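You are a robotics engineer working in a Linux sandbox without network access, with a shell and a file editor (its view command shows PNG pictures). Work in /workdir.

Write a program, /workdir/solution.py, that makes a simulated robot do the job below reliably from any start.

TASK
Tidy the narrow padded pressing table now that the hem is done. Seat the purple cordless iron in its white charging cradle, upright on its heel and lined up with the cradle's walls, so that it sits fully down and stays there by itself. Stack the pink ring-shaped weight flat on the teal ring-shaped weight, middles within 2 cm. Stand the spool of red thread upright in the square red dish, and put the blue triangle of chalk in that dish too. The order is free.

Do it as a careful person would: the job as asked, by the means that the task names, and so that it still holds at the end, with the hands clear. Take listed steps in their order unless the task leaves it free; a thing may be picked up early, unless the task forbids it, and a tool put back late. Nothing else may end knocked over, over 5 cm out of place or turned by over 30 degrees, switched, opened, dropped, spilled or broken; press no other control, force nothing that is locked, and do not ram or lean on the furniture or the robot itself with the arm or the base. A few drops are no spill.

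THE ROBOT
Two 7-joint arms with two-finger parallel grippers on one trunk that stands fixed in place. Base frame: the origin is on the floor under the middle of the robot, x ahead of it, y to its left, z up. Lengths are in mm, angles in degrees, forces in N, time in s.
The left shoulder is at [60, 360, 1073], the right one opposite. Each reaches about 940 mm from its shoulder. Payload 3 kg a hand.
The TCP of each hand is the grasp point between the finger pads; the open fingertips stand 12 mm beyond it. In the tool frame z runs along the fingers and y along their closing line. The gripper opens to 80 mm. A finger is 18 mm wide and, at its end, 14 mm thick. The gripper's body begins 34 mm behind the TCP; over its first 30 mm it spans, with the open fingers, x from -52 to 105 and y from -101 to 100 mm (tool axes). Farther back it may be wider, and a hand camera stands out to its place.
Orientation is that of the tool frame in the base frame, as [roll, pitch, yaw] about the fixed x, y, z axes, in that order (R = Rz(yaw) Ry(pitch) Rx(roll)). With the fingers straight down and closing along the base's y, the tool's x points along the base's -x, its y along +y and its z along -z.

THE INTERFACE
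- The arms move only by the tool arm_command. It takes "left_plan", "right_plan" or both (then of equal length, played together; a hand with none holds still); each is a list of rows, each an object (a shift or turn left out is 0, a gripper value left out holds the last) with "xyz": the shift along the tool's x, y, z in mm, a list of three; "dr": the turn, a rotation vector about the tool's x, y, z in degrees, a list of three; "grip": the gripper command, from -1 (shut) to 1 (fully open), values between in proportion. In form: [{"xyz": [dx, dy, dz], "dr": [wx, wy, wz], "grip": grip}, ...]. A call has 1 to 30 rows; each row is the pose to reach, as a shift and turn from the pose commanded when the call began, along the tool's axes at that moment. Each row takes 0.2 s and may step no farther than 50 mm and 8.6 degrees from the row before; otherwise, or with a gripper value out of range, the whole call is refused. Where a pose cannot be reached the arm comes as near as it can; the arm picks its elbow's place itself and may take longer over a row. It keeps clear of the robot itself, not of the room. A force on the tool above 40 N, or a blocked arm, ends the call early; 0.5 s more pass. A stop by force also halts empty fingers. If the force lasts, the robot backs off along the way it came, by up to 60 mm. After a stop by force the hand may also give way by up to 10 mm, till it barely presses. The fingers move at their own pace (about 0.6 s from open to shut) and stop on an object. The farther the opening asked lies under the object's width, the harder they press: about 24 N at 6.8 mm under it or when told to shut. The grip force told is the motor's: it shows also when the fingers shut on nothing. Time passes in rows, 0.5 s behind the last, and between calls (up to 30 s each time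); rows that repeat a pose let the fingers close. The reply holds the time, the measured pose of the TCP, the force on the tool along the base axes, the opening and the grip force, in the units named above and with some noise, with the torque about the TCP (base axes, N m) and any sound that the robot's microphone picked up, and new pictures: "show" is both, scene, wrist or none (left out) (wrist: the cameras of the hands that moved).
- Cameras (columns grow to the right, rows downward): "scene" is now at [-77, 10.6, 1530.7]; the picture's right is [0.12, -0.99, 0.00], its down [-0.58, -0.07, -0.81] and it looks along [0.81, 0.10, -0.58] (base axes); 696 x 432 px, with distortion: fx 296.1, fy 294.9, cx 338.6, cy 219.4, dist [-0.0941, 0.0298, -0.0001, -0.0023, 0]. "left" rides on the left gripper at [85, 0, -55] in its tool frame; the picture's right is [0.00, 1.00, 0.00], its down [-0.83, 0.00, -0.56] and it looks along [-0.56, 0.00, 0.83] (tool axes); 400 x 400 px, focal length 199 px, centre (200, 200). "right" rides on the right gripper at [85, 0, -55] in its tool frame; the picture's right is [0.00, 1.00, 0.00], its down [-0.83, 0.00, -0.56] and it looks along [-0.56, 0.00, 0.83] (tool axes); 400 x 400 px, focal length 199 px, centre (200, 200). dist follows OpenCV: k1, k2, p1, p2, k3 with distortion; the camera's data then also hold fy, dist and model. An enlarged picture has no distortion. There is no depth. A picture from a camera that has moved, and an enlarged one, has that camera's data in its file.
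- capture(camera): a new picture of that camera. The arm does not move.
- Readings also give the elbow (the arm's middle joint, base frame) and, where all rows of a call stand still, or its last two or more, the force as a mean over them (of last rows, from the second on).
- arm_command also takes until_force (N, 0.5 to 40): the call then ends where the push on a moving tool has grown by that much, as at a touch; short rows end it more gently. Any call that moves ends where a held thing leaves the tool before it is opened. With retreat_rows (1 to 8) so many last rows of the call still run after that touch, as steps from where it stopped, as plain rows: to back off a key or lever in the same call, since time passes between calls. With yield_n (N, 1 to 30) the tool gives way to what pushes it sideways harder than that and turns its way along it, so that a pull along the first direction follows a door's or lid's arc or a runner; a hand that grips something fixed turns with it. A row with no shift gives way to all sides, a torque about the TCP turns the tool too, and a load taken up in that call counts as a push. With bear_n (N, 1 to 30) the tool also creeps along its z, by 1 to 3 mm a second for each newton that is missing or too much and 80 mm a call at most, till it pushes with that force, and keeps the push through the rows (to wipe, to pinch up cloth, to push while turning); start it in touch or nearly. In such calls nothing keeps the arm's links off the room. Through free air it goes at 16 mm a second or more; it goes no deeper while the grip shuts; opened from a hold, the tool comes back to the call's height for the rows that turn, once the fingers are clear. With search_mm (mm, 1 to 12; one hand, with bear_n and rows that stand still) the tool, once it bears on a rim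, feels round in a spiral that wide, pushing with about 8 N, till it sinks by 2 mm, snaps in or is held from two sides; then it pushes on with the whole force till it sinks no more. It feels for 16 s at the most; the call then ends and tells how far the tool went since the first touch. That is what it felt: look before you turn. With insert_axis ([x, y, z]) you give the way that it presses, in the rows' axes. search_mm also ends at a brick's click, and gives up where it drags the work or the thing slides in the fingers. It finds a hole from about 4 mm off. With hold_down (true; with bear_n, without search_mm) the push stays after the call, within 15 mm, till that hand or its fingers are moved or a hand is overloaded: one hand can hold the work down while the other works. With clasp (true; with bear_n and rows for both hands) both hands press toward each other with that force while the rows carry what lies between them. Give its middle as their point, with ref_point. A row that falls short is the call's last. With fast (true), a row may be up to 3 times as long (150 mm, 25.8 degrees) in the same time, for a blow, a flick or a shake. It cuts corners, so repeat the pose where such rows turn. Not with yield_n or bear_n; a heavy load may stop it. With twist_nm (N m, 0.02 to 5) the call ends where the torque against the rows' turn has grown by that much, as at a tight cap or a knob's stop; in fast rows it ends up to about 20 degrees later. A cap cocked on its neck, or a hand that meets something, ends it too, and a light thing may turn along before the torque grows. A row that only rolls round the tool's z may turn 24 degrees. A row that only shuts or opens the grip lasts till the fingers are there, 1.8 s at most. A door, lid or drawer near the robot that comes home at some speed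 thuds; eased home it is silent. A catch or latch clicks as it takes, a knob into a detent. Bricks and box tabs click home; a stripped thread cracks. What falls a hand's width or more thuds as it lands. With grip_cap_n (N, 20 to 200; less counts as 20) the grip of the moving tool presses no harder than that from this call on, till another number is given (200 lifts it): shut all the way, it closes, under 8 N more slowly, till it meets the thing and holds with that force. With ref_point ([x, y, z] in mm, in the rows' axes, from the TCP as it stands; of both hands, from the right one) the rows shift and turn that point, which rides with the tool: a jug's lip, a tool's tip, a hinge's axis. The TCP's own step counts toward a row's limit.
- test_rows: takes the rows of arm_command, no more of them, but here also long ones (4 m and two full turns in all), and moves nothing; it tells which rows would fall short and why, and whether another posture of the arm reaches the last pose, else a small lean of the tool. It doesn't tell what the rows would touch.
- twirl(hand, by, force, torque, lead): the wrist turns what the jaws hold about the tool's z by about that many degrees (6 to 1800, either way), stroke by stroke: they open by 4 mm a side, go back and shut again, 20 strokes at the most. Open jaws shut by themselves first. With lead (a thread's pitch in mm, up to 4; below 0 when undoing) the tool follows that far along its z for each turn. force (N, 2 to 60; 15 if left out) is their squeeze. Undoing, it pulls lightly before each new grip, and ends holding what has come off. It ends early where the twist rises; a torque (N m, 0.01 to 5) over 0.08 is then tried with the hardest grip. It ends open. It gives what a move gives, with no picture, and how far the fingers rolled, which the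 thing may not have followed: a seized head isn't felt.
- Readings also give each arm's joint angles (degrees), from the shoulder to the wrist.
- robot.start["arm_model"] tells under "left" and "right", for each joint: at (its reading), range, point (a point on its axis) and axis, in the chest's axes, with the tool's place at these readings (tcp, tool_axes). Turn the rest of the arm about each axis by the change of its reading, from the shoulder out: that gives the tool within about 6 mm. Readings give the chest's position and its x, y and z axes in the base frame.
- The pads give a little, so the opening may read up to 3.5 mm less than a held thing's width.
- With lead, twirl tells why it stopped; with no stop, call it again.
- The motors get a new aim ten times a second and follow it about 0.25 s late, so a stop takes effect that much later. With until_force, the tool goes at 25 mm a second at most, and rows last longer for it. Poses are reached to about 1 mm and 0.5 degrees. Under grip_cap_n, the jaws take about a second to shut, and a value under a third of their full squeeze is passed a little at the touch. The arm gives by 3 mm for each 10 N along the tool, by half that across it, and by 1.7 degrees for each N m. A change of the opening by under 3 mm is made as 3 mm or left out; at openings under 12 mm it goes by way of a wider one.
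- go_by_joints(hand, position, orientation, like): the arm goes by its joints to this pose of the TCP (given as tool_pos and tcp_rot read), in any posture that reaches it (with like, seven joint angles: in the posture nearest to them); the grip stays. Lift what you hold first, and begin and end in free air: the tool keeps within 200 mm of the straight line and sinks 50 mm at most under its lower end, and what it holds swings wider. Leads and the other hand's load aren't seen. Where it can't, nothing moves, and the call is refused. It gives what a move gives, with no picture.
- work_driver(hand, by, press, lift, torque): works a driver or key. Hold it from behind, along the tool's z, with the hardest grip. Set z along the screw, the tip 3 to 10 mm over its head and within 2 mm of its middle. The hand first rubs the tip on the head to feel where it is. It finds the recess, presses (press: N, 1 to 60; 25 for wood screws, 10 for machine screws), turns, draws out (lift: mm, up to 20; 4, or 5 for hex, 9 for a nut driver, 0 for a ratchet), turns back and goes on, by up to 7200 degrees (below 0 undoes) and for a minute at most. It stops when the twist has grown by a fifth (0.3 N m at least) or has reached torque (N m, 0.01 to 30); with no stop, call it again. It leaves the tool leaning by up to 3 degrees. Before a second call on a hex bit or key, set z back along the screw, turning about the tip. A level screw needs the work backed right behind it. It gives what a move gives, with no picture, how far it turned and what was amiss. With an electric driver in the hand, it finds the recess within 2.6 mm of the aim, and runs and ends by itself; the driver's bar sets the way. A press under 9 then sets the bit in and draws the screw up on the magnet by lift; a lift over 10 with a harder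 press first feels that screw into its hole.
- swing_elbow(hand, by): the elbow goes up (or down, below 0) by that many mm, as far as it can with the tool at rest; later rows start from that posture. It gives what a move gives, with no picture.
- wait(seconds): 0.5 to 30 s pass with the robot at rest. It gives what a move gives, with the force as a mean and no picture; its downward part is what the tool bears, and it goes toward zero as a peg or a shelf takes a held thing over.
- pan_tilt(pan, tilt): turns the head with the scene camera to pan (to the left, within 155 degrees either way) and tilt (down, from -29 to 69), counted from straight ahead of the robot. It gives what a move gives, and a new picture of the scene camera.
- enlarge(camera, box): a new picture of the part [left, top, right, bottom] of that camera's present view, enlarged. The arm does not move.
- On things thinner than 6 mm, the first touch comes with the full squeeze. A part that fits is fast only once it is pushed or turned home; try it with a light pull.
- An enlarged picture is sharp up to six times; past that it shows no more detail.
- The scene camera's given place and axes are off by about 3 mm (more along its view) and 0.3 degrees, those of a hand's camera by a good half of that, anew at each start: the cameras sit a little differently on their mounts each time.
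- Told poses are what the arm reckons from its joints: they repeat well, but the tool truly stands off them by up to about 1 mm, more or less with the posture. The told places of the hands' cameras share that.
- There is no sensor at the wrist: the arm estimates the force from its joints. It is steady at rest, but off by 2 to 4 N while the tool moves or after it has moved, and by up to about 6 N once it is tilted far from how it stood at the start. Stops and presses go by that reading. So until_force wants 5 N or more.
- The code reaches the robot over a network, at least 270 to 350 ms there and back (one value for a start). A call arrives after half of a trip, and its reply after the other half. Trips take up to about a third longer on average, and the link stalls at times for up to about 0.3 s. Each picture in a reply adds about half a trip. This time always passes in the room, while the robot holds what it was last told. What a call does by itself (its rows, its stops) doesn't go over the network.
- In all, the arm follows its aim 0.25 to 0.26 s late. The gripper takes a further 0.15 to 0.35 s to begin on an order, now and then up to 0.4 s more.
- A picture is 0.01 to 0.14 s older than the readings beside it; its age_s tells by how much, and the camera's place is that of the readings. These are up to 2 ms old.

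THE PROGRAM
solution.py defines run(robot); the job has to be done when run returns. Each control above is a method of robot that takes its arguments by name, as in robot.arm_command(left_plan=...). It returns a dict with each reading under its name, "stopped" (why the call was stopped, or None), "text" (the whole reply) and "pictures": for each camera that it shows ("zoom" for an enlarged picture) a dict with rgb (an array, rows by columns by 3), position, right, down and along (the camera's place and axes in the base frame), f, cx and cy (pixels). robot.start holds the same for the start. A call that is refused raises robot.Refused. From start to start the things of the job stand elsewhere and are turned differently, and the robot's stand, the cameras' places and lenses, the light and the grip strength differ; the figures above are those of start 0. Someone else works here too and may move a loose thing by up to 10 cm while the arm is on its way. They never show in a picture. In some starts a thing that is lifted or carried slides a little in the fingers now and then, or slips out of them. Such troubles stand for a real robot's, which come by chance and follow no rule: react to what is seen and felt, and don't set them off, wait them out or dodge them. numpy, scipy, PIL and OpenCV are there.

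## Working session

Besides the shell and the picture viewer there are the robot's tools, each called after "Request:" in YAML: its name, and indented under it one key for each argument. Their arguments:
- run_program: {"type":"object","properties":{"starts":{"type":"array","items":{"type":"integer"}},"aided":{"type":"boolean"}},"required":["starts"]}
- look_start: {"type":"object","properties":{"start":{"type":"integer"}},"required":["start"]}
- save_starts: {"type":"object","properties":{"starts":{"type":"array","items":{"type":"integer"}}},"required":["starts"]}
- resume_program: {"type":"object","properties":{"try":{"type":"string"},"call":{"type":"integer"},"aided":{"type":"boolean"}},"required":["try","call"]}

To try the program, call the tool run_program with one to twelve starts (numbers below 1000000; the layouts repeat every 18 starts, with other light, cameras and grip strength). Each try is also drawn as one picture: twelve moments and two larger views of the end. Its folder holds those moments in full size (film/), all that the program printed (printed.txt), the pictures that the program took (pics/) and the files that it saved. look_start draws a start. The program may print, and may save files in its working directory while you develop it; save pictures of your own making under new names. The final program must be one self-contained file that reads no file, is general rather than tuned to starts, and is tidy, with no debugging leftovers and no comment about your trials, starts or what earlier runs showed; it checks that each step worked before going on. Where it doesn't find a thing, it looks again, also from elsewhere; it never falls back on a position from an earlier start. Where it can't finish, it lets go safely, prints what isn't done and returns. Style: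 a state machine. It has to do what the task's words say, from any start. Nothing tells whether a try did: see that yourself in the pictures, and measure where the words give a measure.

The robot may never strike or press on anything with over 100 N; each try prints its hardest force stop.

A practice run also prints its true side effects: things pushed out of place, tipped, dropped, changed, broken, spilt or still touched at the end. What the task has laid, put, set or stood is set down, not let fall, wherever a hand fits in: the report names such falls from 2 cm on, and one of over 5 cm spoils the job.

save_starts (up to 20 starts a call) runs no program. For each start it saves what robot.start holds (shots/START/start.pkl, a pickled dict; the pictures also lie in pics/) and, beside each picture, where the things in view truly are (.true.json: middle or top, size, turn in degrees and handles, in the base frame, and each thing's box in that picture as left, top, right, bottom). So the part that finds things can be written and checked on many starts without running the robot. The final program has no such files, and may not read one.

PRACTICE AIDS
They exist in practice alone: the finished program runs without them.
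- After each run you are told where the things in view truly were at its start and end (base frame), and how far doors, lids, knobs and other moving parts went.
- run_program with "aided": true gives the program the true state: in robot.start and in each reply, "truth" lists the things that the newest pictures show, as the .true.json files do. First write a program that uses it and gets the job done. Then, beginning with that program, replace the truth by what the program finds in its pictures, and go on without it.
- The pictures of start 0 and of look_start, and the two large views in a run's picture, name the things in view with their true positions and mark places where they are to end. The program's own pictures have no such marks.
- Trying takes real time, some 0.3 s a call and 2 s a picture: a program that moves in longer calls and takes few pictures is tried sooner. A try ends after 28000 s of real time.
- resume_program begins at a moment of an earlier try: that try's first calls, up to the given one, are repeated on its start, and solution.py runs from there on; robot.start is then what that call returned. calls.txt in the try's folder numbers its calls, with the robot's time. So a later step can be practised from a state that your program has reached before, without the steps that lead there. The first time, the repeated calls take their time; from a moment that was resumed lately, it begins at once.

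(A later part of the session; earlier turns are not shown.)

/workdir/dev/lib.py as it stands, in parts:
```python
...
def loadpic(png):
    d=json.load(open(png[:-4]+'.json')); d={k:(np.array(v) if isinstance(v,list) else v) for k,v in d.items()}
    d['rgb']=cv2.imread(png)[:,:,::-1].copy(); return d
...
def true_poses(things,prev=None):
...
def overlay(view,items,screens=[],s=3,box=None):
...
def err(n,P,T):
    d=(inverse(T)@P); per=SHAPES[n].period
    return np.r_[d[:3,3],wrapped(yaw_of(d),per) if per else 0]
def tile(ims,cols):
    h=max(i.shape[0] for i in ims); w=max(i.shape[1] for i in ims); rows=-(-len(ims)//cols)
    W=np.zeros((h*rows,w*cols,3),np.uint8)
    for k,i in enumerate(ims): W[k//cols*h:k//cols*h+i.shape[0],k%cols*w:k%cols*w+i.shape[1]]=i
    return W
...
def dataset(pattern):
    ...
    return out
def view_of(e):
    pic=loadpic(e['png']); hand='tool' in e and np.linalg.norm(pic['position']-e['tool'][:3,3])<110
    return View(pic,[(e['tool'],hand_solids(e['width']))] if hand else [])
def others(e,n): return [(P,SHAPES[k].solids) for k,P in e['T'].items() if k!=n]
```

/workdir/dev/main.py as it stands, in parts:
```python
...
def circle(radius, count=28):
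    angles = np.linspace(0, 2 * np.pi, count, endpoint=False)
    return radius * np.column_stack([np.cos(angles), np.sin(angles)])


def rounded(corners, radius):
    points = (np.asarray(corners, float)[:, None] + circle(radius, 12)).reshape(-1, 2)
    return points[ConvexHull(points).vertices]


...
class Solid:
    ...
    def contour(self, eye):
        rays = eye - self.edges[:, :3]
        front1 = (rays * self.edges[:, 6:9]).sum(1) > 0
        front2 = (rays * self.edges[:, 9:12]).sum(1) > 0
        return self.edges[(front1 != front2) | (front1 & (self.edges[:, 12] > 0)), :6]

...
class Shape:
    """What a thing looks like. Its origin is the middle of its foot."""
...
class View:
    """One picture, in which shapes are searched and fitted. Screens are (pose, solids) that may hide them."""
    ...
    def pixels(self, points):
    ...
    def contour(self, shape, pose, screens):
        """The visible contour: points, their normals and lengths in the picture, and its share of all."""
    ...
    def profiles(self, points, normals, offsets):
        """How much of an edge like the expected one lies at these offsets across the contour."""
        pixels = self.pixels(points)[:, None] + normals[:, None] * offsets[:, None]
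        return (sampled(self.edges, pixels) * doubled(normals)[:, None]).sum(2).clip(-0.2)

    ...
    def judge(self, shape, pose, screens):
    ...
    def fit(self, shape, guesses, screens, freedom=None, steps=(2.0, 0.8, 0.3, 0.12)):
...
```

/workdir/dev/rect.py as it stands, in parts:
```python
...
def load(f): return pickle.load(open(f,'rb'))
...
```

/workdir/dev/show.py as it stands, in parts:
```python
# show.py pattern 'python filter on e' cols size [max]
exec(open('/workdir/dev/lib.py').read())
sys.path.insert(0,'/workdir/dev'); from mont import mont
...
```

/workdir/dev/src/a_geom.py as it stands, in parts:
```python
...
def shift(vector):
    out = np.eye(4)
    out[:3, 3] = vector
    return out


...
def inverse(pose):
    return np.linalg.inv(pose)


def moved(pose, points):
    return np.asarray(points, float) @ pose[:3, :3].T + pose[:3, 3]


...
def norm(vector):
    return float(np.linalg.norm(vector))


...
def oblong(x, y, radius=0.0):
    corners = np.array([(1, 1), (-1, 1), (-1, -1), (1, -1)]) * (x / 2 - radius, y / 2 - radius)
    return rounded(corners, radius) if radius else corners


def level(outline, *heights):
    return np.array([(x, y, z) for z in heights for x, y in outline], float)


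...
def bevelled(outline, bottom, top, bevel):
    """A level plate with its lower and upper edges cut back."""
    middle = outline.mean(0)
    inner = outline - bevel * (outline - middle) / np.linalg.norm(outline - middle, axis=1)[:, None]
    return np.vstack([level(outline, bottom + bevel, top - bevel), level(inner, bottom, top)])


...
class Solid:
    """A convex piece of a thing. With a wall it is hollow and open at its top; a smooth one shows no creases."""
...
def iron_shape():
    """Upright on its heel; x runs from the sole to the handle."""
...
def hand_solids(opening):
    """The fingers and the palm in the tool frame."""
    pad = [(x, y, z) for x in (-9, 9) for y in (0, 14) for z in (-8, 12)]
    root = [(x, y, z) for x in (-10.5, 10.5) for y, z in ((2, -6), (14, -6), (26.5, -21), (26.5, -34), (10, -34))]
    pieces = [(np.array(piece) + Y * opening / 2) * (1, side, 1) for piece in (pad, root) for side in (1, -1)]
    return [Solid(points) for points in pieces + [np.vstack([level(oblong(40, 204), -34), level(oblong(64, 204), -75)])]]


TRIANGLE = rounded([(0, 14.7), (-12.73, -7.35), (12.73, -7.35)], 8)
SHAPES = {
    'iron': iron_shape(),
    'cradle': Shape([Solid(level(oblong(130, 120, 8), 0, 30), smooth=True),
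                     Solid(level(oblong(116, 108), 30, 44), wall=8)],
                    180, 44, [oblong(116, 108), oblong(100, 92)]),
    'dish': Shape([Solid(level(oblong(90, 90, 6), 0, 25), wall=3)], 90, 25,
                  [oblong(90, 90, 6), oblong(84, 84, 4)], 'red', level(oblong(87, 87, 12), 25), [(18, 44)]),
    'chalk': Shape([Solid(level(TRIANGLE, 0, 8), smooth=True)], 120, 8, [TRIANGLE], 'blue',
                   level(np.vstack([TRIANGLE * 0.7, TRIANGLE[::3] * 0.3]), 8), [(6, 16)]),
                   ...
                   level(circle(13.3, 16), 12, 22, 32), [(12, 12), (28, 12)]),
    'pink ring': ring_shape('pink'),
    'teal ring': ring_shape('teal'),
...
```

Request:
run_program:
  starts: [16,19,20,21,22,24]
  aided: true

```text
start 16: the program ran to its end; ended at 290 s after 162 calls; force stops 0; side effects: none; picture: runs/013_start16/film.png
truly, at the start (base frame, mm): cordless iron middle [570.0, -3.0, 1022.0], turned -86.0 degrees; iron charging base top [762.0, 114.0, 927.0], turned -86.0 degrees; pattern weight middle [468.0, 132.0, 904.0], turned -14.0 degrees; pattern weight middle [580.0, 117.0, 904.0], turned -21.0 degrees; thread spool middle [483.0, 11.0, 923.0], turned -86.0 degrees; red sorting dish middle [326.0, 43.0, 909.0], turned -86.0 degrees; tailors chalk middle [316.0, 125.0, 901.0], turned -14.0 degrees; cordless iron heat dial middle [571.0, -18.0, 982.0], turned to 0.0 degrees (shut 0.0, open 180.0); door magnet middle [818.0, -335.0, 1240.0], turned -86.0 degrees; thimble middle [303.0, -59.0, 909.0], turned -86.0 degrees; iron charging base middle [762.0, 114.0, 919.0], turned -86.0 degrees
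truly, at the end (base frame, mm): cordless iron middle [763.0, 110.0, 1052.0], turned -86.0 degrees; iron charging base top [762.0, 114.0, 927.0], turned -86.0 degrees; pattern weight middle [581.0, 117.0, 918.0], turned -24.0 degrees; pattern weight middle [580.0, 117.0, 904.0], turned -21.0 degrees; thread spool middle [339.0, 29.0, 927.0], turned -55.0 degrees; red sorting dish middle [326.0, 43.0, 909.0], turned -86.0 degrees; tailors chalk middle [304.0, 47.0, 905.0], turned 64.0 degrees; door magnet middle [818.0, -335.0, 1240.0], turned -86.0 degrees
truly, parts that move: cordless iron heat dial turns from 0 (shut) to 180 (open) degrees: 0 at the start, 0 to 0 on the way, 0 at the end; right leaf's pull-out prop slides from 0 (shut) to 160 (open) mm: 0 at the start, 0 to 0 on the way, 0 at the end; left leaf's pull-out prop slides from 0 (shut) to 160 (open) mm: 0 at the start, 0 to 0 on the way, 0 at the end; left table leaf turns from 0 (shut) to 90 (open) degrees: -0 at the start, -0 to -0 on the way, -0 at the end; treadle top right drawer slides from 0 (shut) to 240 (open) mm: 0 at the start, 0 to 0 on the way, 0 at the end; right table leaf turns from 0 (shut) to 90 (open) degrees: -0 at the start, -0 to -0 on the way, -0 at the end
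[0 0s] surv0
[43 68s] sigh4 appr9 reac12 grip19 carr24 carr27 carr30 carr33 lowe33 rele37 insp41 surv43
  ## in hand chalk [ 6. -0.  2.] tilt 1 w 36 carry 61
  ## in hand chalk [ 5. -0.  2.] tilt 1 w 36 lower 64
[67 117s] appr47 reac50 grip55 carr57 carr59 carr61 lowe61 rele64 insp66 surv67
  ## moved spool [483.0, 11.0, 923.0] -86.0 -> [462.0, 62.0, 923.0] -81.0 tilt 0 in reach
  stop 86 carry stopped in row 3 (right hand): the held thing left the tool; the commanded pose is now the measured one
carry: the spool is not in the fingers (opening 0 mm)
[89 160s] appr69 reac72 appr76 reac78 grip83 carr85 reco86 surv89
carry: the spool is not in the fingers (opening 22 mm)
[103 187s] appr90 reac92 grip97 carr99 reco100 surv103
  ## in hand spool [ 4. -0. -0.] tilt 1 w 27 lower 120
[123 222s] appr104 reac106 grip111 carr113 carr115 carr117 lowe117 rele120 insp122 surv123
  stop 137 carry stopped in row 6 (left hand): the held thing left the tool; the commanded pose is now the measured one
carry: the pink ring is not in the fingers (opening 29 mm)
[140 254s] appr125 reac127 grip132 carr134 carr136 reco137 surv140
  ## moved pink ring [467.0, 132.0, 937.0] -14.0 -> [506.0, 127.0, 904.0] -17.0 tilt 0 in survey
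[160 286s] appr141 reac143 grip148 carr150 carr152 carr154 lowe154 rele157 insp159 surv160
All done.
calls 162 time 289.8 cpu 8

start 19: the program ran to its end; ended at 251 s after 135 calls; force stops 0; side effects: none; picture: runs/013_start19/film.png
truly, at the start (base frame, mm): cordless iron middle [592.0, -23.0, 1022.0], turned -86.0 degrees; iron charging base top [785.0, 94.0, 927.0], turned -86.0 degrees; pattern weight middle [484.0, 106.0, 904.0], turned 171.0 degrees; pattern weight middle [701.0, -34.0, 904.0], turned 93.0 degrees; thread spool middle [495.0, -23.0, 923.0], turned 137.0 degrees; red sorting dish middle [399.0, -25.0, 909.0], turned -164.0 degrees; tailors chalk middle [378.0, 121.0, 901.0], turned -4.0 degrees; cordless iron heat dial middle [593.0, -37.0, 982.0], turned to 0.0 degrees (shut 0.0, open 180.0); thimble middle [325.0, -77.0, 909.0], turned -86.0 degrees; iron charging base middle [785.0, 94.0, 919.0], turned -86.0 degrees
truly, at the end (base frame, mm): cordless iron middle [785.0, 89.0, 1052.0], turned -87.0 degrees; iron charging base top [785.0, 94.0, 927.0], turned -86.0 degrees; pattern weight middle [702.0, -34.0, 918.0], turned 173.0 degrees; pattern weight middle [701.0, -34.0, 904.0], turned 93.0 degrees; thread spool middle [387.0, -47.0, 927.0], turned 135.0 degrees; red sorting dish middle [400.0, -25.0, 909.0], turned -164.0 degrees; tailors chalk middle [400.0, -6.0, 905.0], turned -14.0 degrees; door magnet middle [837.0, -356.0, 1240.0], turned -86.0 degrees
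truly, parts that move: cordless iron heat dial turns from 0 (shut) to 180 (open) degrees: 0 at the start, 0 to 0 on the way, 0 at the end; right leaf's pull-out prop slides from 0 (shut) to 160 (open) mm: 0 at the start, 0 to 0 on the way, 0 at the end; left leaf's pull-out prop slides from 0 (shut) to 160 (open) mm: 0 at the start, 0 to 0 on the way, 0 at the end; left table leaf turns from 0 (shut) to 90 (open) degrees: -0 at the start, -0 to -0 on the way, -0 at the end; right table leaf turns from 0 (shut) to 90 (open) degrees: -0 at the start, -0 to -0 on the way, -0 at the end; left locker left door turns from 0 (shut) to 100 (open) degrees: 0 at the start, 0 to 0 on the way, 0 at the end
[0 0s] surv0
[43 69s] sigh4 appr9 reac12 grip19 carr24 carr27 carr30 carr33 lowe33 rele37 insp41 surv43
  stop 58 carry stopped in row 3 (right hand): the held thing left the tool; the commanded pose is now the measured one
carry: the chalk is not in the fingers (opening 0 mm)
[61 113s] appr47 reac50 grip55 carr57 reco58 surv61
  ## moved chalk [378.0, 120.0, 901.0] -4.0 -> [337.0, 50.0, 901.0] -3.0 tilt 0 in reach
[87 160s] appr62 reac64 appr68 reac70 grip75 carr77 carr79 carr81 lowe81 rele84 insp86 surv87
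[109 202s] appr89 reac92 grip97 carr99 carr101 carr103 lowe103 rele106 insp108 surv109
[133 246s] appr111 reac114 grip119 carr121 carr123 carr125 carr127 lowe127 rele130 insp132 surv133
All done.
calls 135 time 250.6 cpu 6

start 20: the program ran to its end; ended at 221 s after 123 calls; force stops 0; side effects: none; picture: runs/013_start20/film.png
truly, at the start (base frame, mm): cordless iron middle [566.0, -158.0, 1022.0], turned -95.0 degrees; iron charging base top [775.0, -73.0, 927.0], turned -95.0 degrees; pattern weight middle [609.0, -13.0, 904.0], turned 164.0 degrees; pattern weight middle [435.0, -81.0, 904.0], turned -99.0 degrees; thread spool middle [420.0, -15.0, 923.0], turned -100.0 degrees; red sorting dish middle [310.0, -90.0, 909.0], turned 75.0 degrees; tailors chalk middle [422.0, 47.0, 901.0], turned -104.0 degrees; cordless iron heat dial middle [565.0, -173.0, 982.0], turned to 0.0 degrees (shut 0.0, open 180.0); thimble middle [294.0, -171.0, 909.0], turned -95.0 degrees; iron charging base middle [775.0, -73.0, 919.0], turned -95.0 degrees
truly, at the end (base frame, mm): cordless iron middle [775.0, -77.0, 1052.0], turned -95.0 degrees; iron charging base top [775.0, -73.0, 927.0], turned -95.0 degrees; pattern weight middle [436.0, -81.0, 918.0], turned 159.0 degrees; pattern weight middle [435.0, -81.0, 904.0], turned -99.0 degrees; thread spool middle [289.0, -103.0, 927.0], turned -105.0 degrees; red sorting dish middle [310.0, -90.0, 909.0], turned 75.0 degrees; tailors chalk middle [328.0, -90.0, 905.0], turned -75.0 degrees; thimble middle [294.0, -171.0, 909.0], turned -95.0 degrees
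truly, parts that move: cordless iron heat dial turns from 0 (shut) to 180 (open) degrees: 0 at the start, 0 to 0 on the way, 0 at the end; left leaf's pull-out prop slides from 0 (shut) to 160 (open) mm: 0 at the start, 0 to 0 on the way, 0 at the end; right leaf's pull-out prop slides from 0 (shut) to 160 (open) mm: 0 at the start, 0 to 0 on the way, 0 at the end; treadle top right drawer slides from 0 (shut) to 240 (open) mm: 0 at the start, 0 to 0 on the way, 0 at the end; left table leaf turns from 0 (shut) to 90 (open) degrees: -0 at the start, -0 to -0 on the way, -0 at the end
[0 0s] surv0
[43 68s] sigh4 appr9 reac12 grip19 carr24 carr27 carr30 carr33 lowe33 rele37 insp41 surv43
[69 120s] appr47 reac50 grip55 carr57 carr59 carr61 carr63 lowe63 rele66 insp68 surv69
[93 166s] appr71 reac74 grip79 carr81 carr83 carr85 carr87 lowe87 rele90 insp92 surv93
  ## moved pink ring [609.0, -13.0, 904.0] 164.0 -> [515.0, -29.0, 904.0] 162.0 tilt 0 in reach
  ## in hand pink ring [-1.  0.  4.] tilt 0 w 59 carry 115
  ## in hand pink ring [0. 0. 4.] tilt 0 w 59 lower 118
[121 216s] appr95 reac98 appr102 reac104 grip109 carr111 carr113 carr115 lowe115 rele118 insp120 surv121
All done.
calls 123 time 220.4 cpu 6

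start 21: the program ran to its end; ended at 206 s after 113 calls; force stops 0; side effects: none; picture: runs/013_start21/film.png
truly, at the start (base frame, mm): cordless iron middle [594.0, -89.0, 1022.0], turned -89.0 degrees; iron charging base top [791.0, 19.0, 927.0], turned -89.0 degrees; pattern weight middle [500.0, 85.0, 904.0], turned -25.0 degrees; pattern weight middle [614.0, 31.0, 904.0], turned -178.0 degrees; thread spool middle [433.0, -68.0, 923.0], turned 56.0 degrees; red sorting dish middle [325.0, -29.0, 909.0], turned 101.0 degrees; tailors chalk middle [346.0, 95.0, 901.0], turned -17.0 degrees; cordless iron heat dial middle [594.0, -104.0, 982.0], turned to 0.0 degrees (shut 0.0, open 180.0); thimble middle [325.0, -133.0, 909.0], turned -89.0 degrees; iron charging base middle [791.0, 19.0, 919.0], turned -89.0 degrees
truly, at the end (base frame, mm): cordless iron middle [792.0, 15.0, 1052.0], turned -89.0 degrees; iron charging base top [791.0, 19.0, 927.0], turned -89.0 degrees; pattern weight middle [611.0, 31.0, 918.0], turned -20.0 degrees; pattern weight middle [614.0, 31.0, 904.0], turned -178.0 degrees; thread spool middle [339.0, -8.0, 927.0], turned 61.0 degrees; red sorting dish middle [325.0, -29.0, 909.0], turned 101.0 degrees; tailors chalk middle [312.0, -31.0, 905.0], turned 11.0 degrees; door magnet middle [826.0, -432.0, 1240.0], turned -89.0 degrees; thimble middle [325.0, -133.0, 909.0], turned -89.0 degrees
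truly, parts that move: cordless iron heat dial turns from 0 (shut) to 180 (open) degrees: 0 at the start, 0 to 0 on the way, 0 at the end; left leaf's pull-out prop slides from 0 (shut) to 160 (open) mm: 0 at the start, 0 to 0 on the way, 0 at the end; right leaf's pull-out prop slides from 0 (shut) to 160 (open) mm: 0 at the start, 0 to 0 on the way, -0 at the end; left table leaf turns from 0 (shut) to 90 (open) degrees: -0 at the start, -0 to -0 on the way, -0 at the end; treadle top right drawer slides from 0 (shut) to 240 (open) mm: 0 at the start, 0 to 0 on the way, 0 at the end; right table leaf turns from 0 (shut) to 90 (open) degrees: -0 at the start, -0 to -0 on the way, -0 at the end
[0 0s] surv0
[43 69s] sigh4 appr9 reac12 grip19 carr24 carr27 carr30 carr33 lowe33 rele37 insp41 surv43
[67 119s] appr47 reac50 grip55 carr57 carr59 carr61 lowe61 rele64 insp66 surv67
[89 161s] appr69 reac72 grip77 carr79 carr81 carr83 lowe83 rele86 insp88 surv89
[111 200s] appr91 reac94 grip99 carr101 carr103 carr105 lowe105 rele108 insp110 surv111
All done.
calls 113 time 204.7 cpu 6

start 22: the program ran to its end; ended at 199 s after 114 calls; force stops 0; side effects: none; picture: runs/013_start22/film.png
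truly, at the start (base frame, mm): cordless iron middle [539.0, -66.0, 1022.0], turned -92.0 degrees; iron charging base top [742.0, 31.0, 927.0], turned -92.0 degrees; pattern weight middle [464.0, 93.0, 904.0], turned 82.0 degrees; pattern weight middle [596.0, 108.0, 904.0], turned 126.0 degrees; thread spool middle [459.0, -84.0, 923.0], turned -150.0 degrees; red sorting dish middle [301.0, 5.0, 909.0], turned -92.0 degrees; tailors chalk middle [282.0, 99.0, 901.0], turned -116.0 degrees; cordless iron heat dial middle [538.0, -81.0, 982.0], turned to 0.0 degrees (shut 0.0, open 180.0); door magnet middle [751.0, -422.0, 1240.0], turned -92.0 degrees; iron charging base middle [742.0, 31.0, 919.0], turned -92.0 degrees; thimble middle [268.0, -94.0, 909.0], turned -92.0 degrees
truly, at the end (base frame, mm): cordless iron middle [742.0, 27.0, 1052.0], turned -93.0 degrees; iron charging base top [742.0, 31.0, 927.0], turned -92.0 degrees; pattern weight middle [596.0, 107.0, 918.0], turned 86.0 degrees; pattern weight middle [596.0, 108.0, 904.0], turned 126.0 degrees; thread spool middle [321.0, -11.0, 927.0], turned -152.0 degrees; red sorting dish middle [301.0, 5.0, 909.0], turned -92.0 degrees; tailors chalk middle [291.0, 8.0, 905.0], turned -62.0 degrees; door magnet middle [751.0, -422.0, 1240.0], turned -92.0 degrees
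truly, parts that move: cordless iron heat dial turns from 0 (shut) to 180 (open) degrees: 0 at the start, 0 to 0 on the way, 0 at the end; left leaf's pull-out prop slides from 0 (shut) to 160 (open) mm: 0 at the start, 0 to 0 on the way, 0 at the end; right leaf's pull-out prop slides from 0 (shut) to 160 (open) mm: 0 at the start, 0 to 0 on the way, 0 at the end; right table leaf turns from 0 (shut) to 90 (open) degrees: -0 at the start, -0 to -0 on the way, -0 at the end; left table leaf turns from 0 (shut) to 90 (open) degrees: -0 at the start, -0 to -0 on the way, -0 at the end; treadle top right drawer slides from 0 (shut) to 240 (open) mm: 0 at the start, 0 to 0 on the way, 0 at the end
[0 0s] surv0
[43 67s] sigh4 appr9 reac12 grip19 carr24 carr27 carr30 carr33 lowe33 rele37 insp41 surv43
[67 115s] appr47 reac50 grip55 carr57 carr59 carr61 lowe61 rele64 insp66 surv67
[91 158s] appr69 reac72 grip77 carr79 carr81 carr83 carr85 lowe85 rele88 insp90 surv91
[112 194s] appr93 reac95 grip100 carr102 carr104 carr106 lowe106 rele109 insp111 surv112
All done.
calls 114 time 198.6 cpu 6

start 24: the program ran to its end; ended at 252 s after 144 calls; force stops 0; side effects: none; picture: runs/013_start24/film.png
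truly, at the start (base frame, mm): cordless iron middle [551.0, -21.0, 1022.0], turned -87.0 degrees; iron charging base top [746.0, 91.0, 927.0], turned -87.0 degrees; pattern weight middle [430.0, 152.0, 904.0], turned -153.0 degrees; pattern weight middle [616.0, 90.0, 904.0], turned 36.0 degrees; thread spool middle [471.0, 40.0, 923.0], turned -76.0 degrees; red sorting dish middle [289.0, 23.0, 909.0], turned 68.0 degrees; tailors chalk middle [270.0, 151.0, 901.0], turned -144.0 degrees; cordless iron heat dial middle [552.0, -36.0, 982.0], turned to 0.0 degrees (shut 0.0, open 180.0); door magnet middle [790.0, -359.0, 1240.0], turned -87.0 degrees; iron charging base middle [746.0, 91.0, 919.0], turned -87.0 degrees; thimble middle [283.0, -70.0, 909.0], turned -87.0 degrees; left locker left door middle [797.0, -381.0, 825.0], turned to 0.0 degrees (shut 0.0, open 100.0)
truly, at the end (base frame, mm): cordless iron middle [747.0, 86.0, 1052.0], turned -88.0 degrees; iron charging base top [746.0, 91.0, 927.0], turned -87.0 degrees; pattern weight middle [613.0, 90.0, 918.0], turned -162.0 degrees; pattern weight middle [616.0, 90.0, 904.0], turned 36.0 degrees; thread spool middle [312.0, 33.0, 927.0], turned -62.0 degrees; red sorting dish middle [289.0, 23.0, 909.0], turned 68.0 degrees; tailors chalk middle [276.0, 22.0, 905.0], turned -142.0 degrees; door magnet middle [790.0, -359.0, 1240.0], turned -87.0 degrees
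truly, parts that move: cordless iron heat dial turns from 0 (shut) to 180 (open) degrees: 0 at the start, 0 to 0 on the way, 0 at the end; left locker left door turns from 0 (shut) to 100 (open) degrees: 0 at the start, 0 to 0 on the way, 0 at the end; left leaf's pull-out prop slides from 0 (shut) to 160 (open) mm: 0 at the start, 0 to 0 on the way, 0 at the end; right leaf's pull-out prop slides from 0 (shut) to 160 (open) mm: 0 at the start, 0 to 0 on the way, 0 at the end; left table leaf turns from 0 (shut) to 90 (open) degrees: -0 at the start, -0 to -0 on the way, -0 at the end; treadle top right drawer slides from 0 (shut) to 240 (open) mm: 0 at the start, 0 to 0 on the way, 0 at the end; right table leaf turns from 0 (shut) to 90 (open) degrees: -0 at the start, -0 to -0 on the way, -0 at the end
[0 0s] surv0
[43 64s] sigh4 appr9 reac12 grip19 carr24 carr27 carr30 carr33 lowe33 rele37 insp41 surv43
[67 112s] appr47 reac50 grip55 carr57 carr59 carr61 lowe61 rele64 insp66 surv67
  stop 80 carry stopped in row 3 (right hand): the held thing left the tool; the commanded pose is now the measured one
carry: the spool is not in the fingers (opening 8 mm)
[83 145s] appr69 reac72 grip77 carr79 reco80 surv83
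  stop 94 carry stopped in row 3 (right hand): the held thing left the tool; the commanded pose is now the measured one
carry: the spool is not in the fingers (opening 0 mm)
[97 172s] appr84 reac86 grip91 carr93 reco94 surv97
[119 208s] appr98 reac100 grip105 carr107 carr109 carr111 carr113 lowe113 rele116 insp118 surv119
[142 247s] appr121 reac123 grip128 carr130 carr132 carr134 carr136 lowe136 rele139 insp141 surv142
All done.
calls 144 time 251.0 cpu 7
```

```bash
cd /workdir; python3 - <<'E'
p='dev/lib.py'; s=open(p).read()
a=s.index('def view_of'); b=s.index('def others')
s=s[:a]+'''def view_of(e):
    pic=loadpic(e['png']); arms=[(np.array(t),w) for t,w in e['arms'].values()] if 'arms' in e else [(e['tool'],e['width'])] if 'tool' in e else []
    e['hand']=any(np.linalg.norm(pic['position']-t[:3,3])<110 for t,w in arms); e['own']='tool' in e and np.linalg.norm(pic['position']-e['tool'][:3,3])<110
    return View(pic,[(t,hand_solids(w)) for t,w in arms] if e['hand'] else [])
'''+s[b:]
open(p,'w').write(s)
p='dev/src/a_geom.py'; s=open(p).read()
s=s.replace("Solid(level(oblong(130, 120, 8), 0, 30), smooth=True)","Solid(bevelled(oblong(130, 120, 8), 0, 30, 4), smooth=True)")
s=s.replace("Solid(level(TRIANGLE, 0, 8), smooth=True)","Solid(bevelled(TRIANGLE, 0, 8, 1.5), smooth=True)")
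s=s.replace("Solid(level(oblong(90, 90, 6), 0, 25), wall=3)","Solid(np.vstack([level(oblong(90, 90, 6), 3, 25), level(oblong(85, 85, 4), 0)]), wall=3)")
open(p,'w').write(s)
E
cat > /tmp/v2.py <<'E'
exec(open('/workdir/dev/lib.py').read())
ims=[]
T=true_poses(json.load(open(glob.glob('shots/0/pics/*scene.true.json')[0]))['things'])
for f,n in [('008_start0/chalk_z','chalk'),('008_start0/dish_z','dish'),('008_start0/spool_z','spool'),('008_start0/weight_z','pink ring'),('002_start0/l_cradle_z','cradle'),('002_start0/s_cradle','cradle')]:
    p=pickle.load(open(f'runs/{f}.pkl','rb')); v=View(p['pic'] if 'pic' in p else p); m=v.fit(SHAPES[n],[T[n]],[(T['iron'],SHAPES['iron'].solids)],steps=(1,0.4,0.15)); print(n,err(n,m.pose,T[n]).round(1),'%.2f %.2f'%(m.edges,m.colour))
    px=v.pixels(moved(m.pose,SHAPES[n].points)); box=np.r_[px.min(0)-12,px.max(0)+12].clip(0); s=560/(box[2:]-box[:2]).max()
    ims.append(overlay(v,[(SHAPES[n],m.pose,(0,255,0))],[],s,box))
cv2.imwrite('/tmp/m.png',tile(ims,3))
E
python3 /tmp/v2.py
```

```text
chalk [-0.5 -1.1  0.  -0.1] 0.74 1.00
dish [ 1.  -0.   0.  -0.4] 0.71 1.00
spool [0.2 1.6 0.  0. ] 0.63 0.54
pink ring [-1.4 -0.   0.   0. ] 0.71 0.99
cradle [-0.4  2.6  0.  -0.4] 0.71 1.00
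cradle [1.4 0.3 0.  0. ] 0.70 1.00
```

View /tmp/m.png

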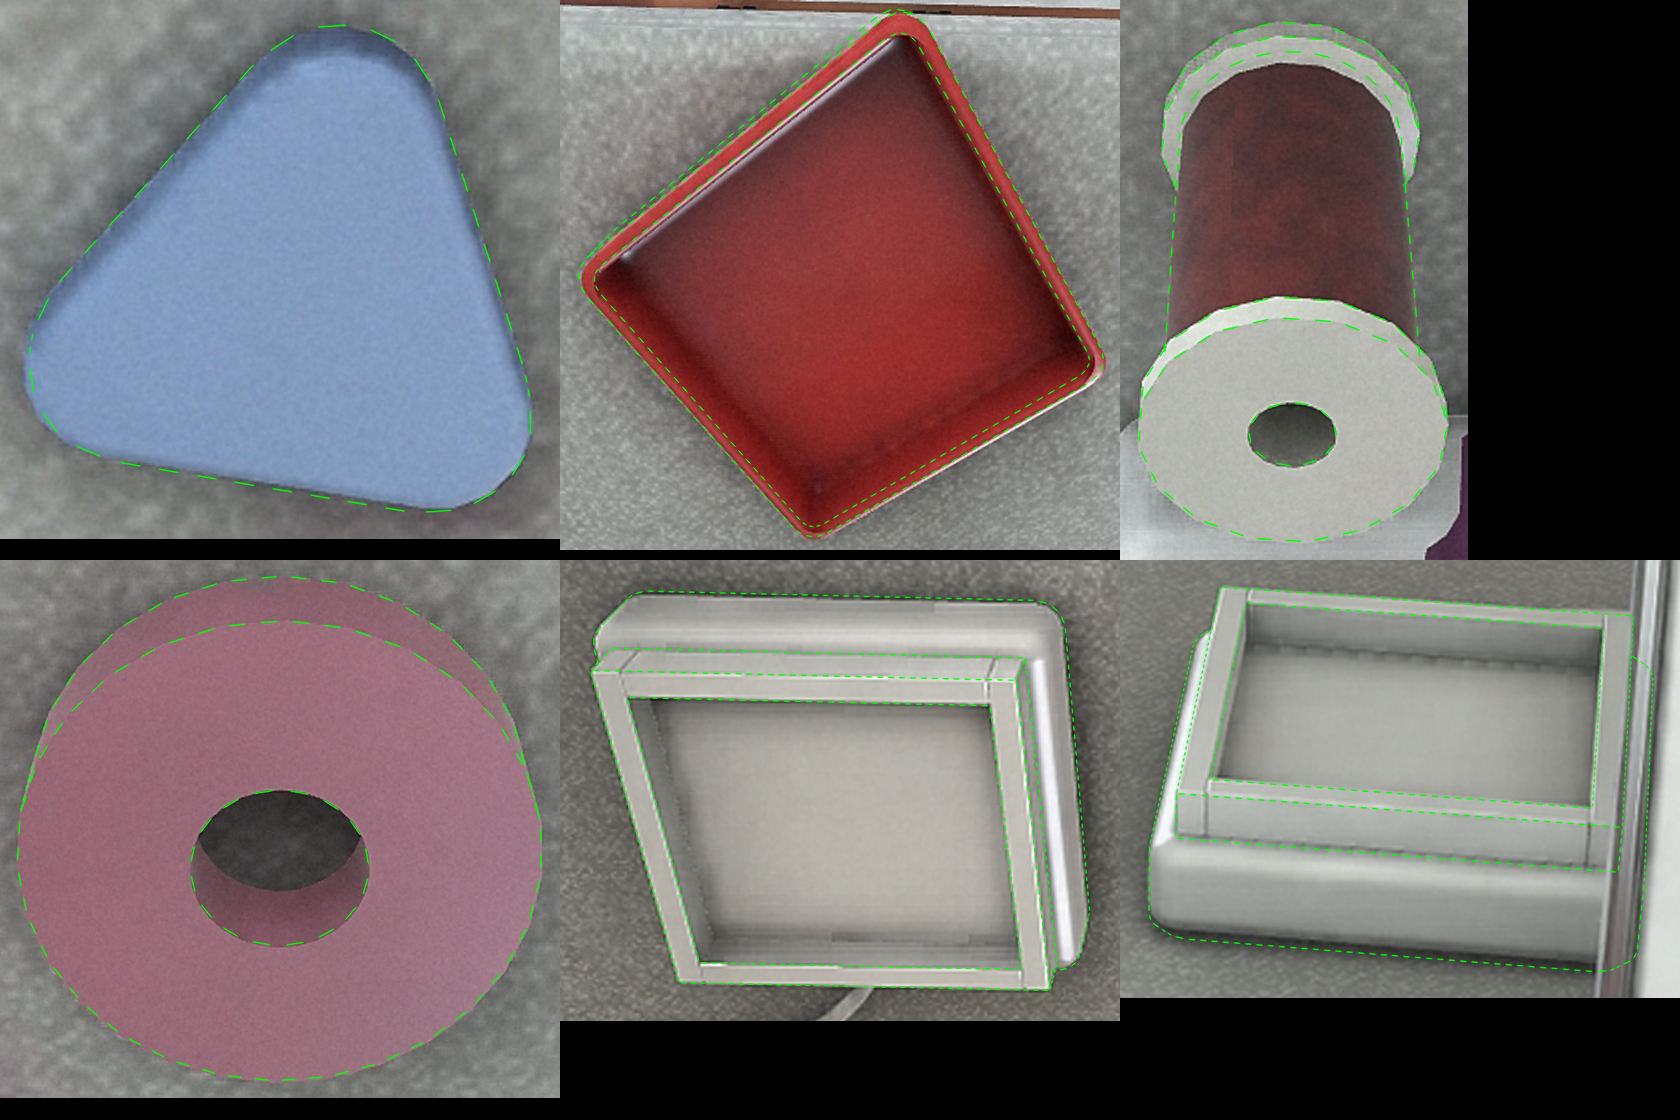

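```bash
cd /workdir; cat > dev/calib2.py <<'E'
exec(open('/workdir/dev/lib.py').read())
np.set_printoptions(suppress=True,linewidth=220,precision=2)
def tri(a,r): return rounded([(0,a),(-a*.866,-a/2),(a*.866,-a/2)],r)
B={'dish':(lambda p:[Solid(np.vstack([level(oblong(p[0],p[0],p[1]),25),level(oblong(p[2],p[2],p[1]),p[3]),level(oblong(p[4],p[4],p[1]),0)]),wall=3)],[90,6,87,4,82,84,4],lambda p:[oblong(p[0],p[0],p[1]),oblong(p[5],p[5],p[6])]),
'chalk':(lambda p:[Solid(bevelled(tri(p[0],p[1]),0,8,p[2]),smooth=True)],[15.5,7,1.5],lambda p:[TRIANGLE]),
'spool':(lambda p:[Solid(level(circle(p[0],16),p[1],52)),Solid(level(circle(p[2],24),p[3],p[1]),smooth=True),Solid(level(circle(p[0],16),0,p[4]))],[15.5,49,13.2,4.5,3,4.5],lambda p:[circle(15.5,16),circle(p[5],10)]),
'cradle':(lambda p:[Solid(bevelled(oblong(p[0],p[1],p[2]),0,30,p[3]),smooth=True),Solid(level(oblong(p[4],p[5]),30,p[8]),wall=8)],[130,120,8,5,116,108,100,92,44],lambda p:[oblong(p[4],p[5]),oblong(p[6],p[7])]),
'pink ring':(lambda p:[Solid(level(circle(p[0]),0,14))],[32,11],lambda p:[circle(32),circle(p[1],16)])}
D=dataset('01[123]_*'); rng=np.random.default_rng(0)
for n in sys.argv[1:]:
    f,p,r=B[n]; s0=SHAPES[n]; mk=lambda p:Shape(f(p),s0.period,p[8] if n=='cradle' else s0.top,r(p),s0.colour,s0.skin,s0.core)
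    E=[e for e in D if e['state'] in('approach','sight_cradle','survey','reach') and n in e['inview'] and (e.get('thing')==n or (n=='dish' and e.get('thing') in('chalk','spool')) or (n=='cradle' and e.get('thing')=='iron' and e['cam']=='zoom')) and e['cam']!='scene']
    rng.shuffle(E); S=[]
    for e in E:
        v=view_of(e); m=v.judge(s0,e['T'][n],others(e,n))
        if m.visible>0.7: S.append((v,e['T'][n],others(e,n)))
        if len(S)>=40: break
    for step in (1,0.5,0.25):
        sh=mk(p); F=[v.fit(sh,[T],o,steps=(0.8,0.3,0.1)) for v,T,o in S]; er=np.array([err(n,m.pose,T) for m,(v,T,o) in zip(F,S)])
        def sc(p):
            sh=mk(p); t=0
            for m,(v,T,o) in zip(F,S):
                pts,nn,l,_=v.contour(sh,m.pose,o); t+=v.profiles(pts,nn,np.linspace(-step,step,3)).mean(1)@l/l.sum()
            return t/len(S)
        best=sc(p)
        for i in range(len(p)):
            for sg in (1,-1):
                for _ in range(2):
                    q=list(p); q[i]+=sg*step
                    if q[i]<0.5: break
                    s=sc(q)
                    if s>best+1e-3: best,p=s,q
                    else: break
        print(n,len(S),'%.3f'%best,p,'err',er.mean(0),er.std(0),flush=True)
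E
(python3 dev/calib2.py dish chalk 'pink ring' > /tmp/c1.txt 2>&1 &) ; python3 dev/calib2.py spool cradle; sleep 20; cat /tmp/c1.txt
```

```text
spool 40 0.375 [15.5, 49, 13.2, 5.5, 2, 4.5] err [-0.56  0.56  0.    0.  ] [1.82 1.81 0.   0.  ]
spool 40 0.449 [15.5, 49, 12.7, 5.0, 2, 4.5] err [-0.54  0.59  0.    0.  ] [1.73 1.84 0.   0.  ]
spool 40 0.478 [15.75, 49, 12.7, 5.0, 2, 4.25] err [-0.53  0.57  0.    0.  ] [1.73 1.83 0.   0.  ]
cradle 40 0.380 [129, 119, 8, 6, 116, 108, 100, 92, 44] err [-0.42 -0.5   0.    0.04] [2.36 1.81 0.   0.4 ]
cradle 40 0.468 [129, 119, 7.5, 6.5, 115.5, 107.5, 100, 92, 44] err [-0.45 -0.8   0.    0.07] [2.2  1.84 0.   0.33]
cradle 40 0.490 [129, 119, 7.5, 6.5, 115.5, 107.5, 100, 92, 44] err [-0.54 -0.69  0.    0.04] [2.28 1.72 0.   0.36]
dish 40 0.458 [88, 6, 88, 3, 82, 85, 4] err [ 0.07 -0.61  0.    0.18] [2.66 2.38 0.   0.48]
dish 40 0.590 [87.0, 6, 89.0, 2.5, 82, 86.0, 4] err [ 0.23 -0.44  0.    0.07] [2.15 2.18 0.   0.56]
dish 40 0.646 [86.75, 6, 89.0, 2.0, 82, 86.5, 4] err [ 0.14 -0.26  0.    0.03] [2.11 2.08 0.   0.56]
chalk 40 0.475 [15.5, 7, 1.5] err [ 0.69  0.66  0.   -0.05] [1.79 2.03 0.   0.99]
chalk 40 0.555 [15.5, 7, 1.5] err [ 0.69  0.66  0.   -0.05] [1.79 2.03 0.   0.99]
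chalk 40 0.581 [15.5, 7, 1.5] err [ 0.69  0.66  0.   -0.05] [1.79 2.03 0.   0.99]
pink ring 40 0.473 [32, 11] err [-0.11  0.08  0.    0.  ] [1.87 1.18 0.   0.  ]
pink ring 40 0.564 [32, 11] err [-0.11  0.08  0.    0.  ] [1.87 1.18 0.   0.  ]
pink ring 40 0.593 [32, 10.75] err [-0.11  0.08  0.    0.  ] [1.87 1.18 0.   0.  ]
```

```bash
cd /workdir; python3 - <<'E'
p='dev/src/a_geom.py'; s=open(p).read()
a=s.index("TRIANGLE = "); b=s.index("    'pink ring': ring")
s=s[:a]+'''TRIANGLE = rounded([(0, 15.5), (-13.42, -7.75), (13.42, -7.75)], 7)
SHAPES = {
    'iron': iron_shape(),
    'cradle': Shape([Solid(bevelled(oblong(129, 119, 7.5), 0, 30, 6), smooth=True),
                     Solid(level(oblong(116, 108), 30, 44), wall=8)],
                    180, 44, [oblong(116, 108), oblong(100, 92)]),
    'dish': Shape([Solid(np.vstack([level(oblong(89, 89, 6), 4, 25), level(oblong(82, 82, 6), 0)]), wall=3, smooth=True)],
                  90, 25, [oblong(89, 89, 6)], 'red', level(oblong(86, 86, 12), 25), [(18, 44)]),
    'chalk': Shape([Solid(bevelled(TRIANGLE, 0, 8, 1.5), smooth=True)], 120, 8, [TRIANGLE], 'blue',
                   level(np.vstack([TRIANGLE * 0.7, TRIANGLE[::3] * 0.3]), 8), [(6, 16)]),
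    'spool': Shape([Solid(level(circle(15.6, 16), 49, 52)), Solid(level(circle(12.8, 24), 5, 49), smooth=True),
                    Solid(level(circle(15.6, 16), 0, 2.5))], 0, 52, [circle(15.6, 16), circle(4.3, 10)], 'red',
                   level(circle(12.8, 16), 14, 24, 34), [(12, 12), (28, 12)]),
'''+s[b:]
open(p,'w').write(s)
p='dev/calib2.py'; s=open(p).read()
s=s.replace("level(oblong(p[4],p[4],p[1]),0)]),wall=3)],[90,6,87,4,82,84,4],lambda p:[oblong(p[0],p[0],p[1]),oblong(p[5],p[5],p[6])]","level(oblong(p[4],p[4],p[1]),0)]),wall=3,smooth=True)],[89,6,89,4,82],lambda p:[oblong(p[0],p[0],p[1])]")
open(p,'w').write(s)
E
python3 dev/calib2.py dish; cat > /tmp/v3.py <<'E'
exec(open('/workdir/dev/lib.py').read())
ims=[]
D=[e for e in dataset('013_start2[01]') if e['call']==12 or (e['state']=='approach' and e['thing']=='pink ring' )][:4]
for e in D:
    v=view_of(e); v.screens=[]; sh=Shape(hand_solids(e['width']))
    ims.append(overlay(v,[(sh,e['tool'],(0,255,0))],[],3.5,(0,230,400,380)))
cv2.imwrite('/tmp/m.png',tile(ims[:3],1))
E
python3 /tmp/v3.py
```

```text
dish 40 0.573 [88, 6, 89, 4, 82] err [ 0.55 -0.5   0.   -0.06] [2.25 2.27 0.   0.59]
dish 40 0.670 [88, 6, 89, 4, 82] err [ 0.44 -0.49  0.    0.07] [2.19 2.3  0.   0.62]
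dish 40 0.700 [88, 6, 89, 3.75, 82] err [ 0.44 -0.49  0.    0.07] [2.19 2.3  0.   0.62]
```

View /tmp/m.png

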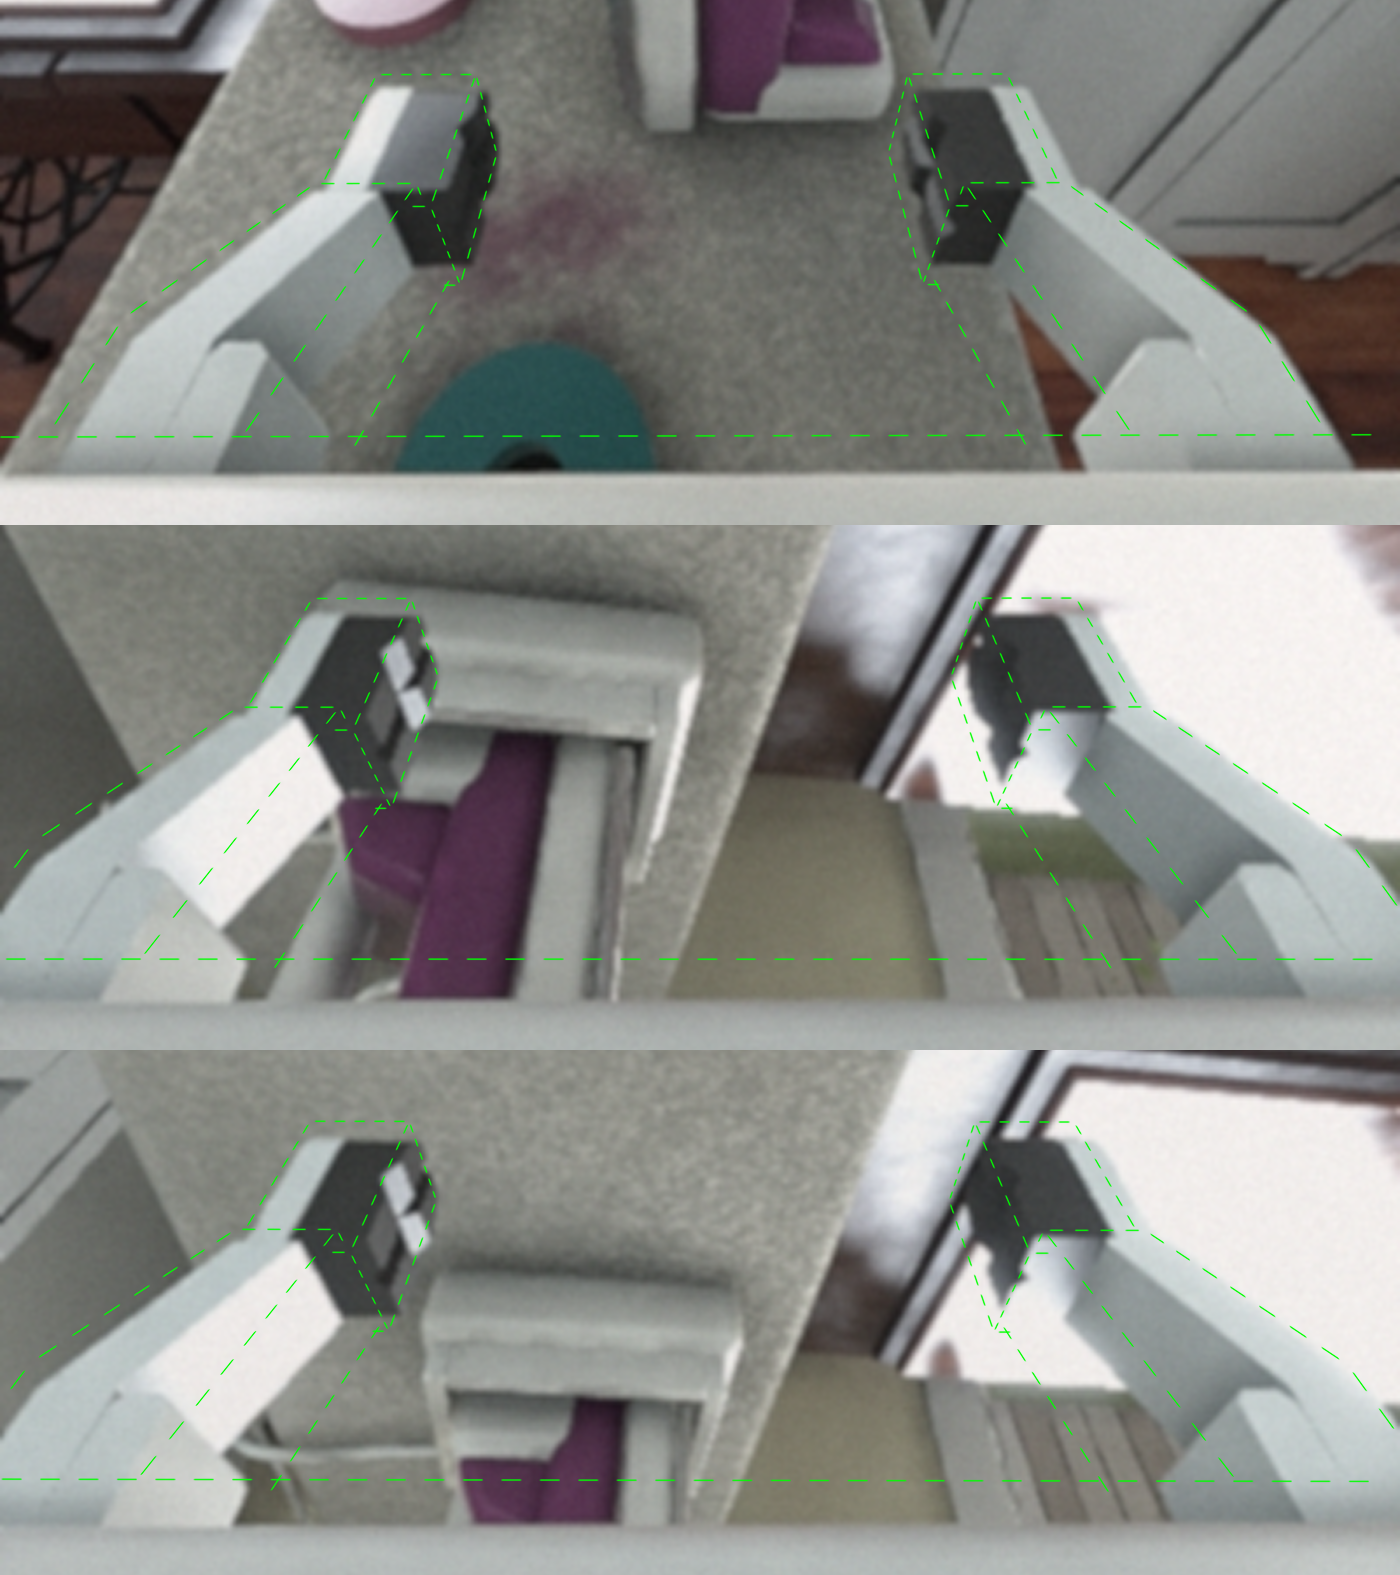

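```bash
cd /workdir; sed -i 's/level(oblong(89, 89, 6), 4, 25), level(oblong(82, 82, 6), 0)\]), wall=3, smooth=True)\],/level(oblong(88.5, 88.5, 6), 4, 25), level(oblong(82, 82, 6), 0)]), wall=3, smooth=True)],/' dev/src/a_geom.py; cat > dev/calib3.py <<'E'
exec(open('/workdir/dev/lib.py').read())
np.set_printoptions(suppress=True,linewidth=220,precision=2)
def hand(p,w):
    a,z0,z1,y0,y1,b,c,z2,d,e,g,z3,k,px=p
    pad=[(x,y,z) for x in(-a,a) for y,z in((y0,z0),(y0,z1),(y1,z1),(k,z0))]
    bar=[(s*x,y,z) for s in(-1,1) for x,y,z in((a,c,z0),(a,k,z0),(b,d,z2),(b,e,z2))]
    root=[(x,y,z) for x in(-b,b) for y,z in((d,z2),(e,z2),(e,-40),(g,-40),(g,z3))]
    return [Solid((np.array(q)+Y*w/2)*(1,s,1)) for q in(pad,bar,root) for s in(1,-1)]+[Solid(np.vstack([level(oblong(2*px,204),-36),level(oblong(2*px+20,204),-75)]))]
p=[8.75,-7.5,9.5,0.5,13,10.5,8,-22,17,26,10,-28,14,15]
D=[e for e in dataset('01[123]_*') if e['state']=='approach' and e['cam']==e['side']]
by={}
for e in D: by.setdefault((e['run'],e['side']),[]).append(e)
S=[(view_of(e),e) for l in by.values() for e in (l[0],l[-1])]
for v,e in S: v.screens=[]
print(len(S))
for step in (1,1,0.5,0.25):
    H={}; get=lambda p,w:H.setdefault((tuple(p),round(w)),None) or H.__setitem__((tuple(p),round(w)),Shape(hand(p,round(w)))) or H[tuple(p),round(w)]
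    off=[]
    for v,e in S:
        T=e['tool']; fr=np.hstack([T[:3,:3].T,np.zeros((3,3))]); m=v.fit(Shape(hand(p,e['width'])),[T],[],fr,steps=(1,0.4,0.15)); off.append((inverse(T)@m.pose)[:3,3])
    off=np.array(off); mean=off.mean(0); print('off',mean,off.std(0),'within run',(off[::2]-off[1::2]).std(0)/1.41)
    def sc(p):
        t=0
        for (v,e),o in zip(S,off):
            pts,nn,l,_=v.contour(get(p,e['width']),e['tool']@shift(o-mean*(1,0,1)),[]); t+=v.profiles(pts,nn,np.linspace(-step,step,3)).mean(1)@l/l.sum()
        return t/len(S)
    best=sc(p)
    for i in range(len(p)):
        for sg in (1,-1):
            for _ in range(2):
                q=list(p); q[i]+=sg*step
                s=sc(q)
                if s>best+1e-3: best,p=s,q
                else: break
    print('%.3f'%best,p,flush=True)
ims=[overlay(v,[(Shape(hand(p,e['width'])),e['tool']@shift(o),(0,255,0))],[],3,(0,230,400,380)) for (v,e),o in list(zip(S,off))[:2]]
cv2.imwrite('/tmp/m.png',tile(ims,1))
E
time python3 dev/calib3.py
```

```text
78
off [-1.09  0.17  2.42] [1.53 1.2  1.77] within run [0.63 0.79 0.23]
0.193 [9.75, -5.5, 9.5, -0.5, 13, 9.5, 8, -21, 17, 26, 12, -26, 14, 17]
off [-0.99  0.22  1.57] [1.29 1.01 1.87] within run [0.27 0.24 0.46]
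0.191 [8.75, -5.5, 9.5, -0.5, 14, 9.5, 8, -21, 17, 26, 12, -26, 14, 18]
off [-0.64  0.19  1.33] [1.31 1.05 1.81] within run [0.22 0.21 0.21]
0.250 [9.25, -5.5, 9.5, -0.5, 13.5, 9.0, 7.5, -20.5, 17.5, 26, 12, -26.5, 14, 18.5]
off [-0.45  0.18  1.04] [1.29 1.03 1.8 ] within run [0.28 0.27 0.35]
0.249 [9.25, -5.5, 9.5, -0.5, 13.5, 9.0, 7.5, -20.75, 17.5, 26, 12, -26.5, 14, 18.5]
real	0m30.013s
user	0m29.897s
sys	0m0.320s
```

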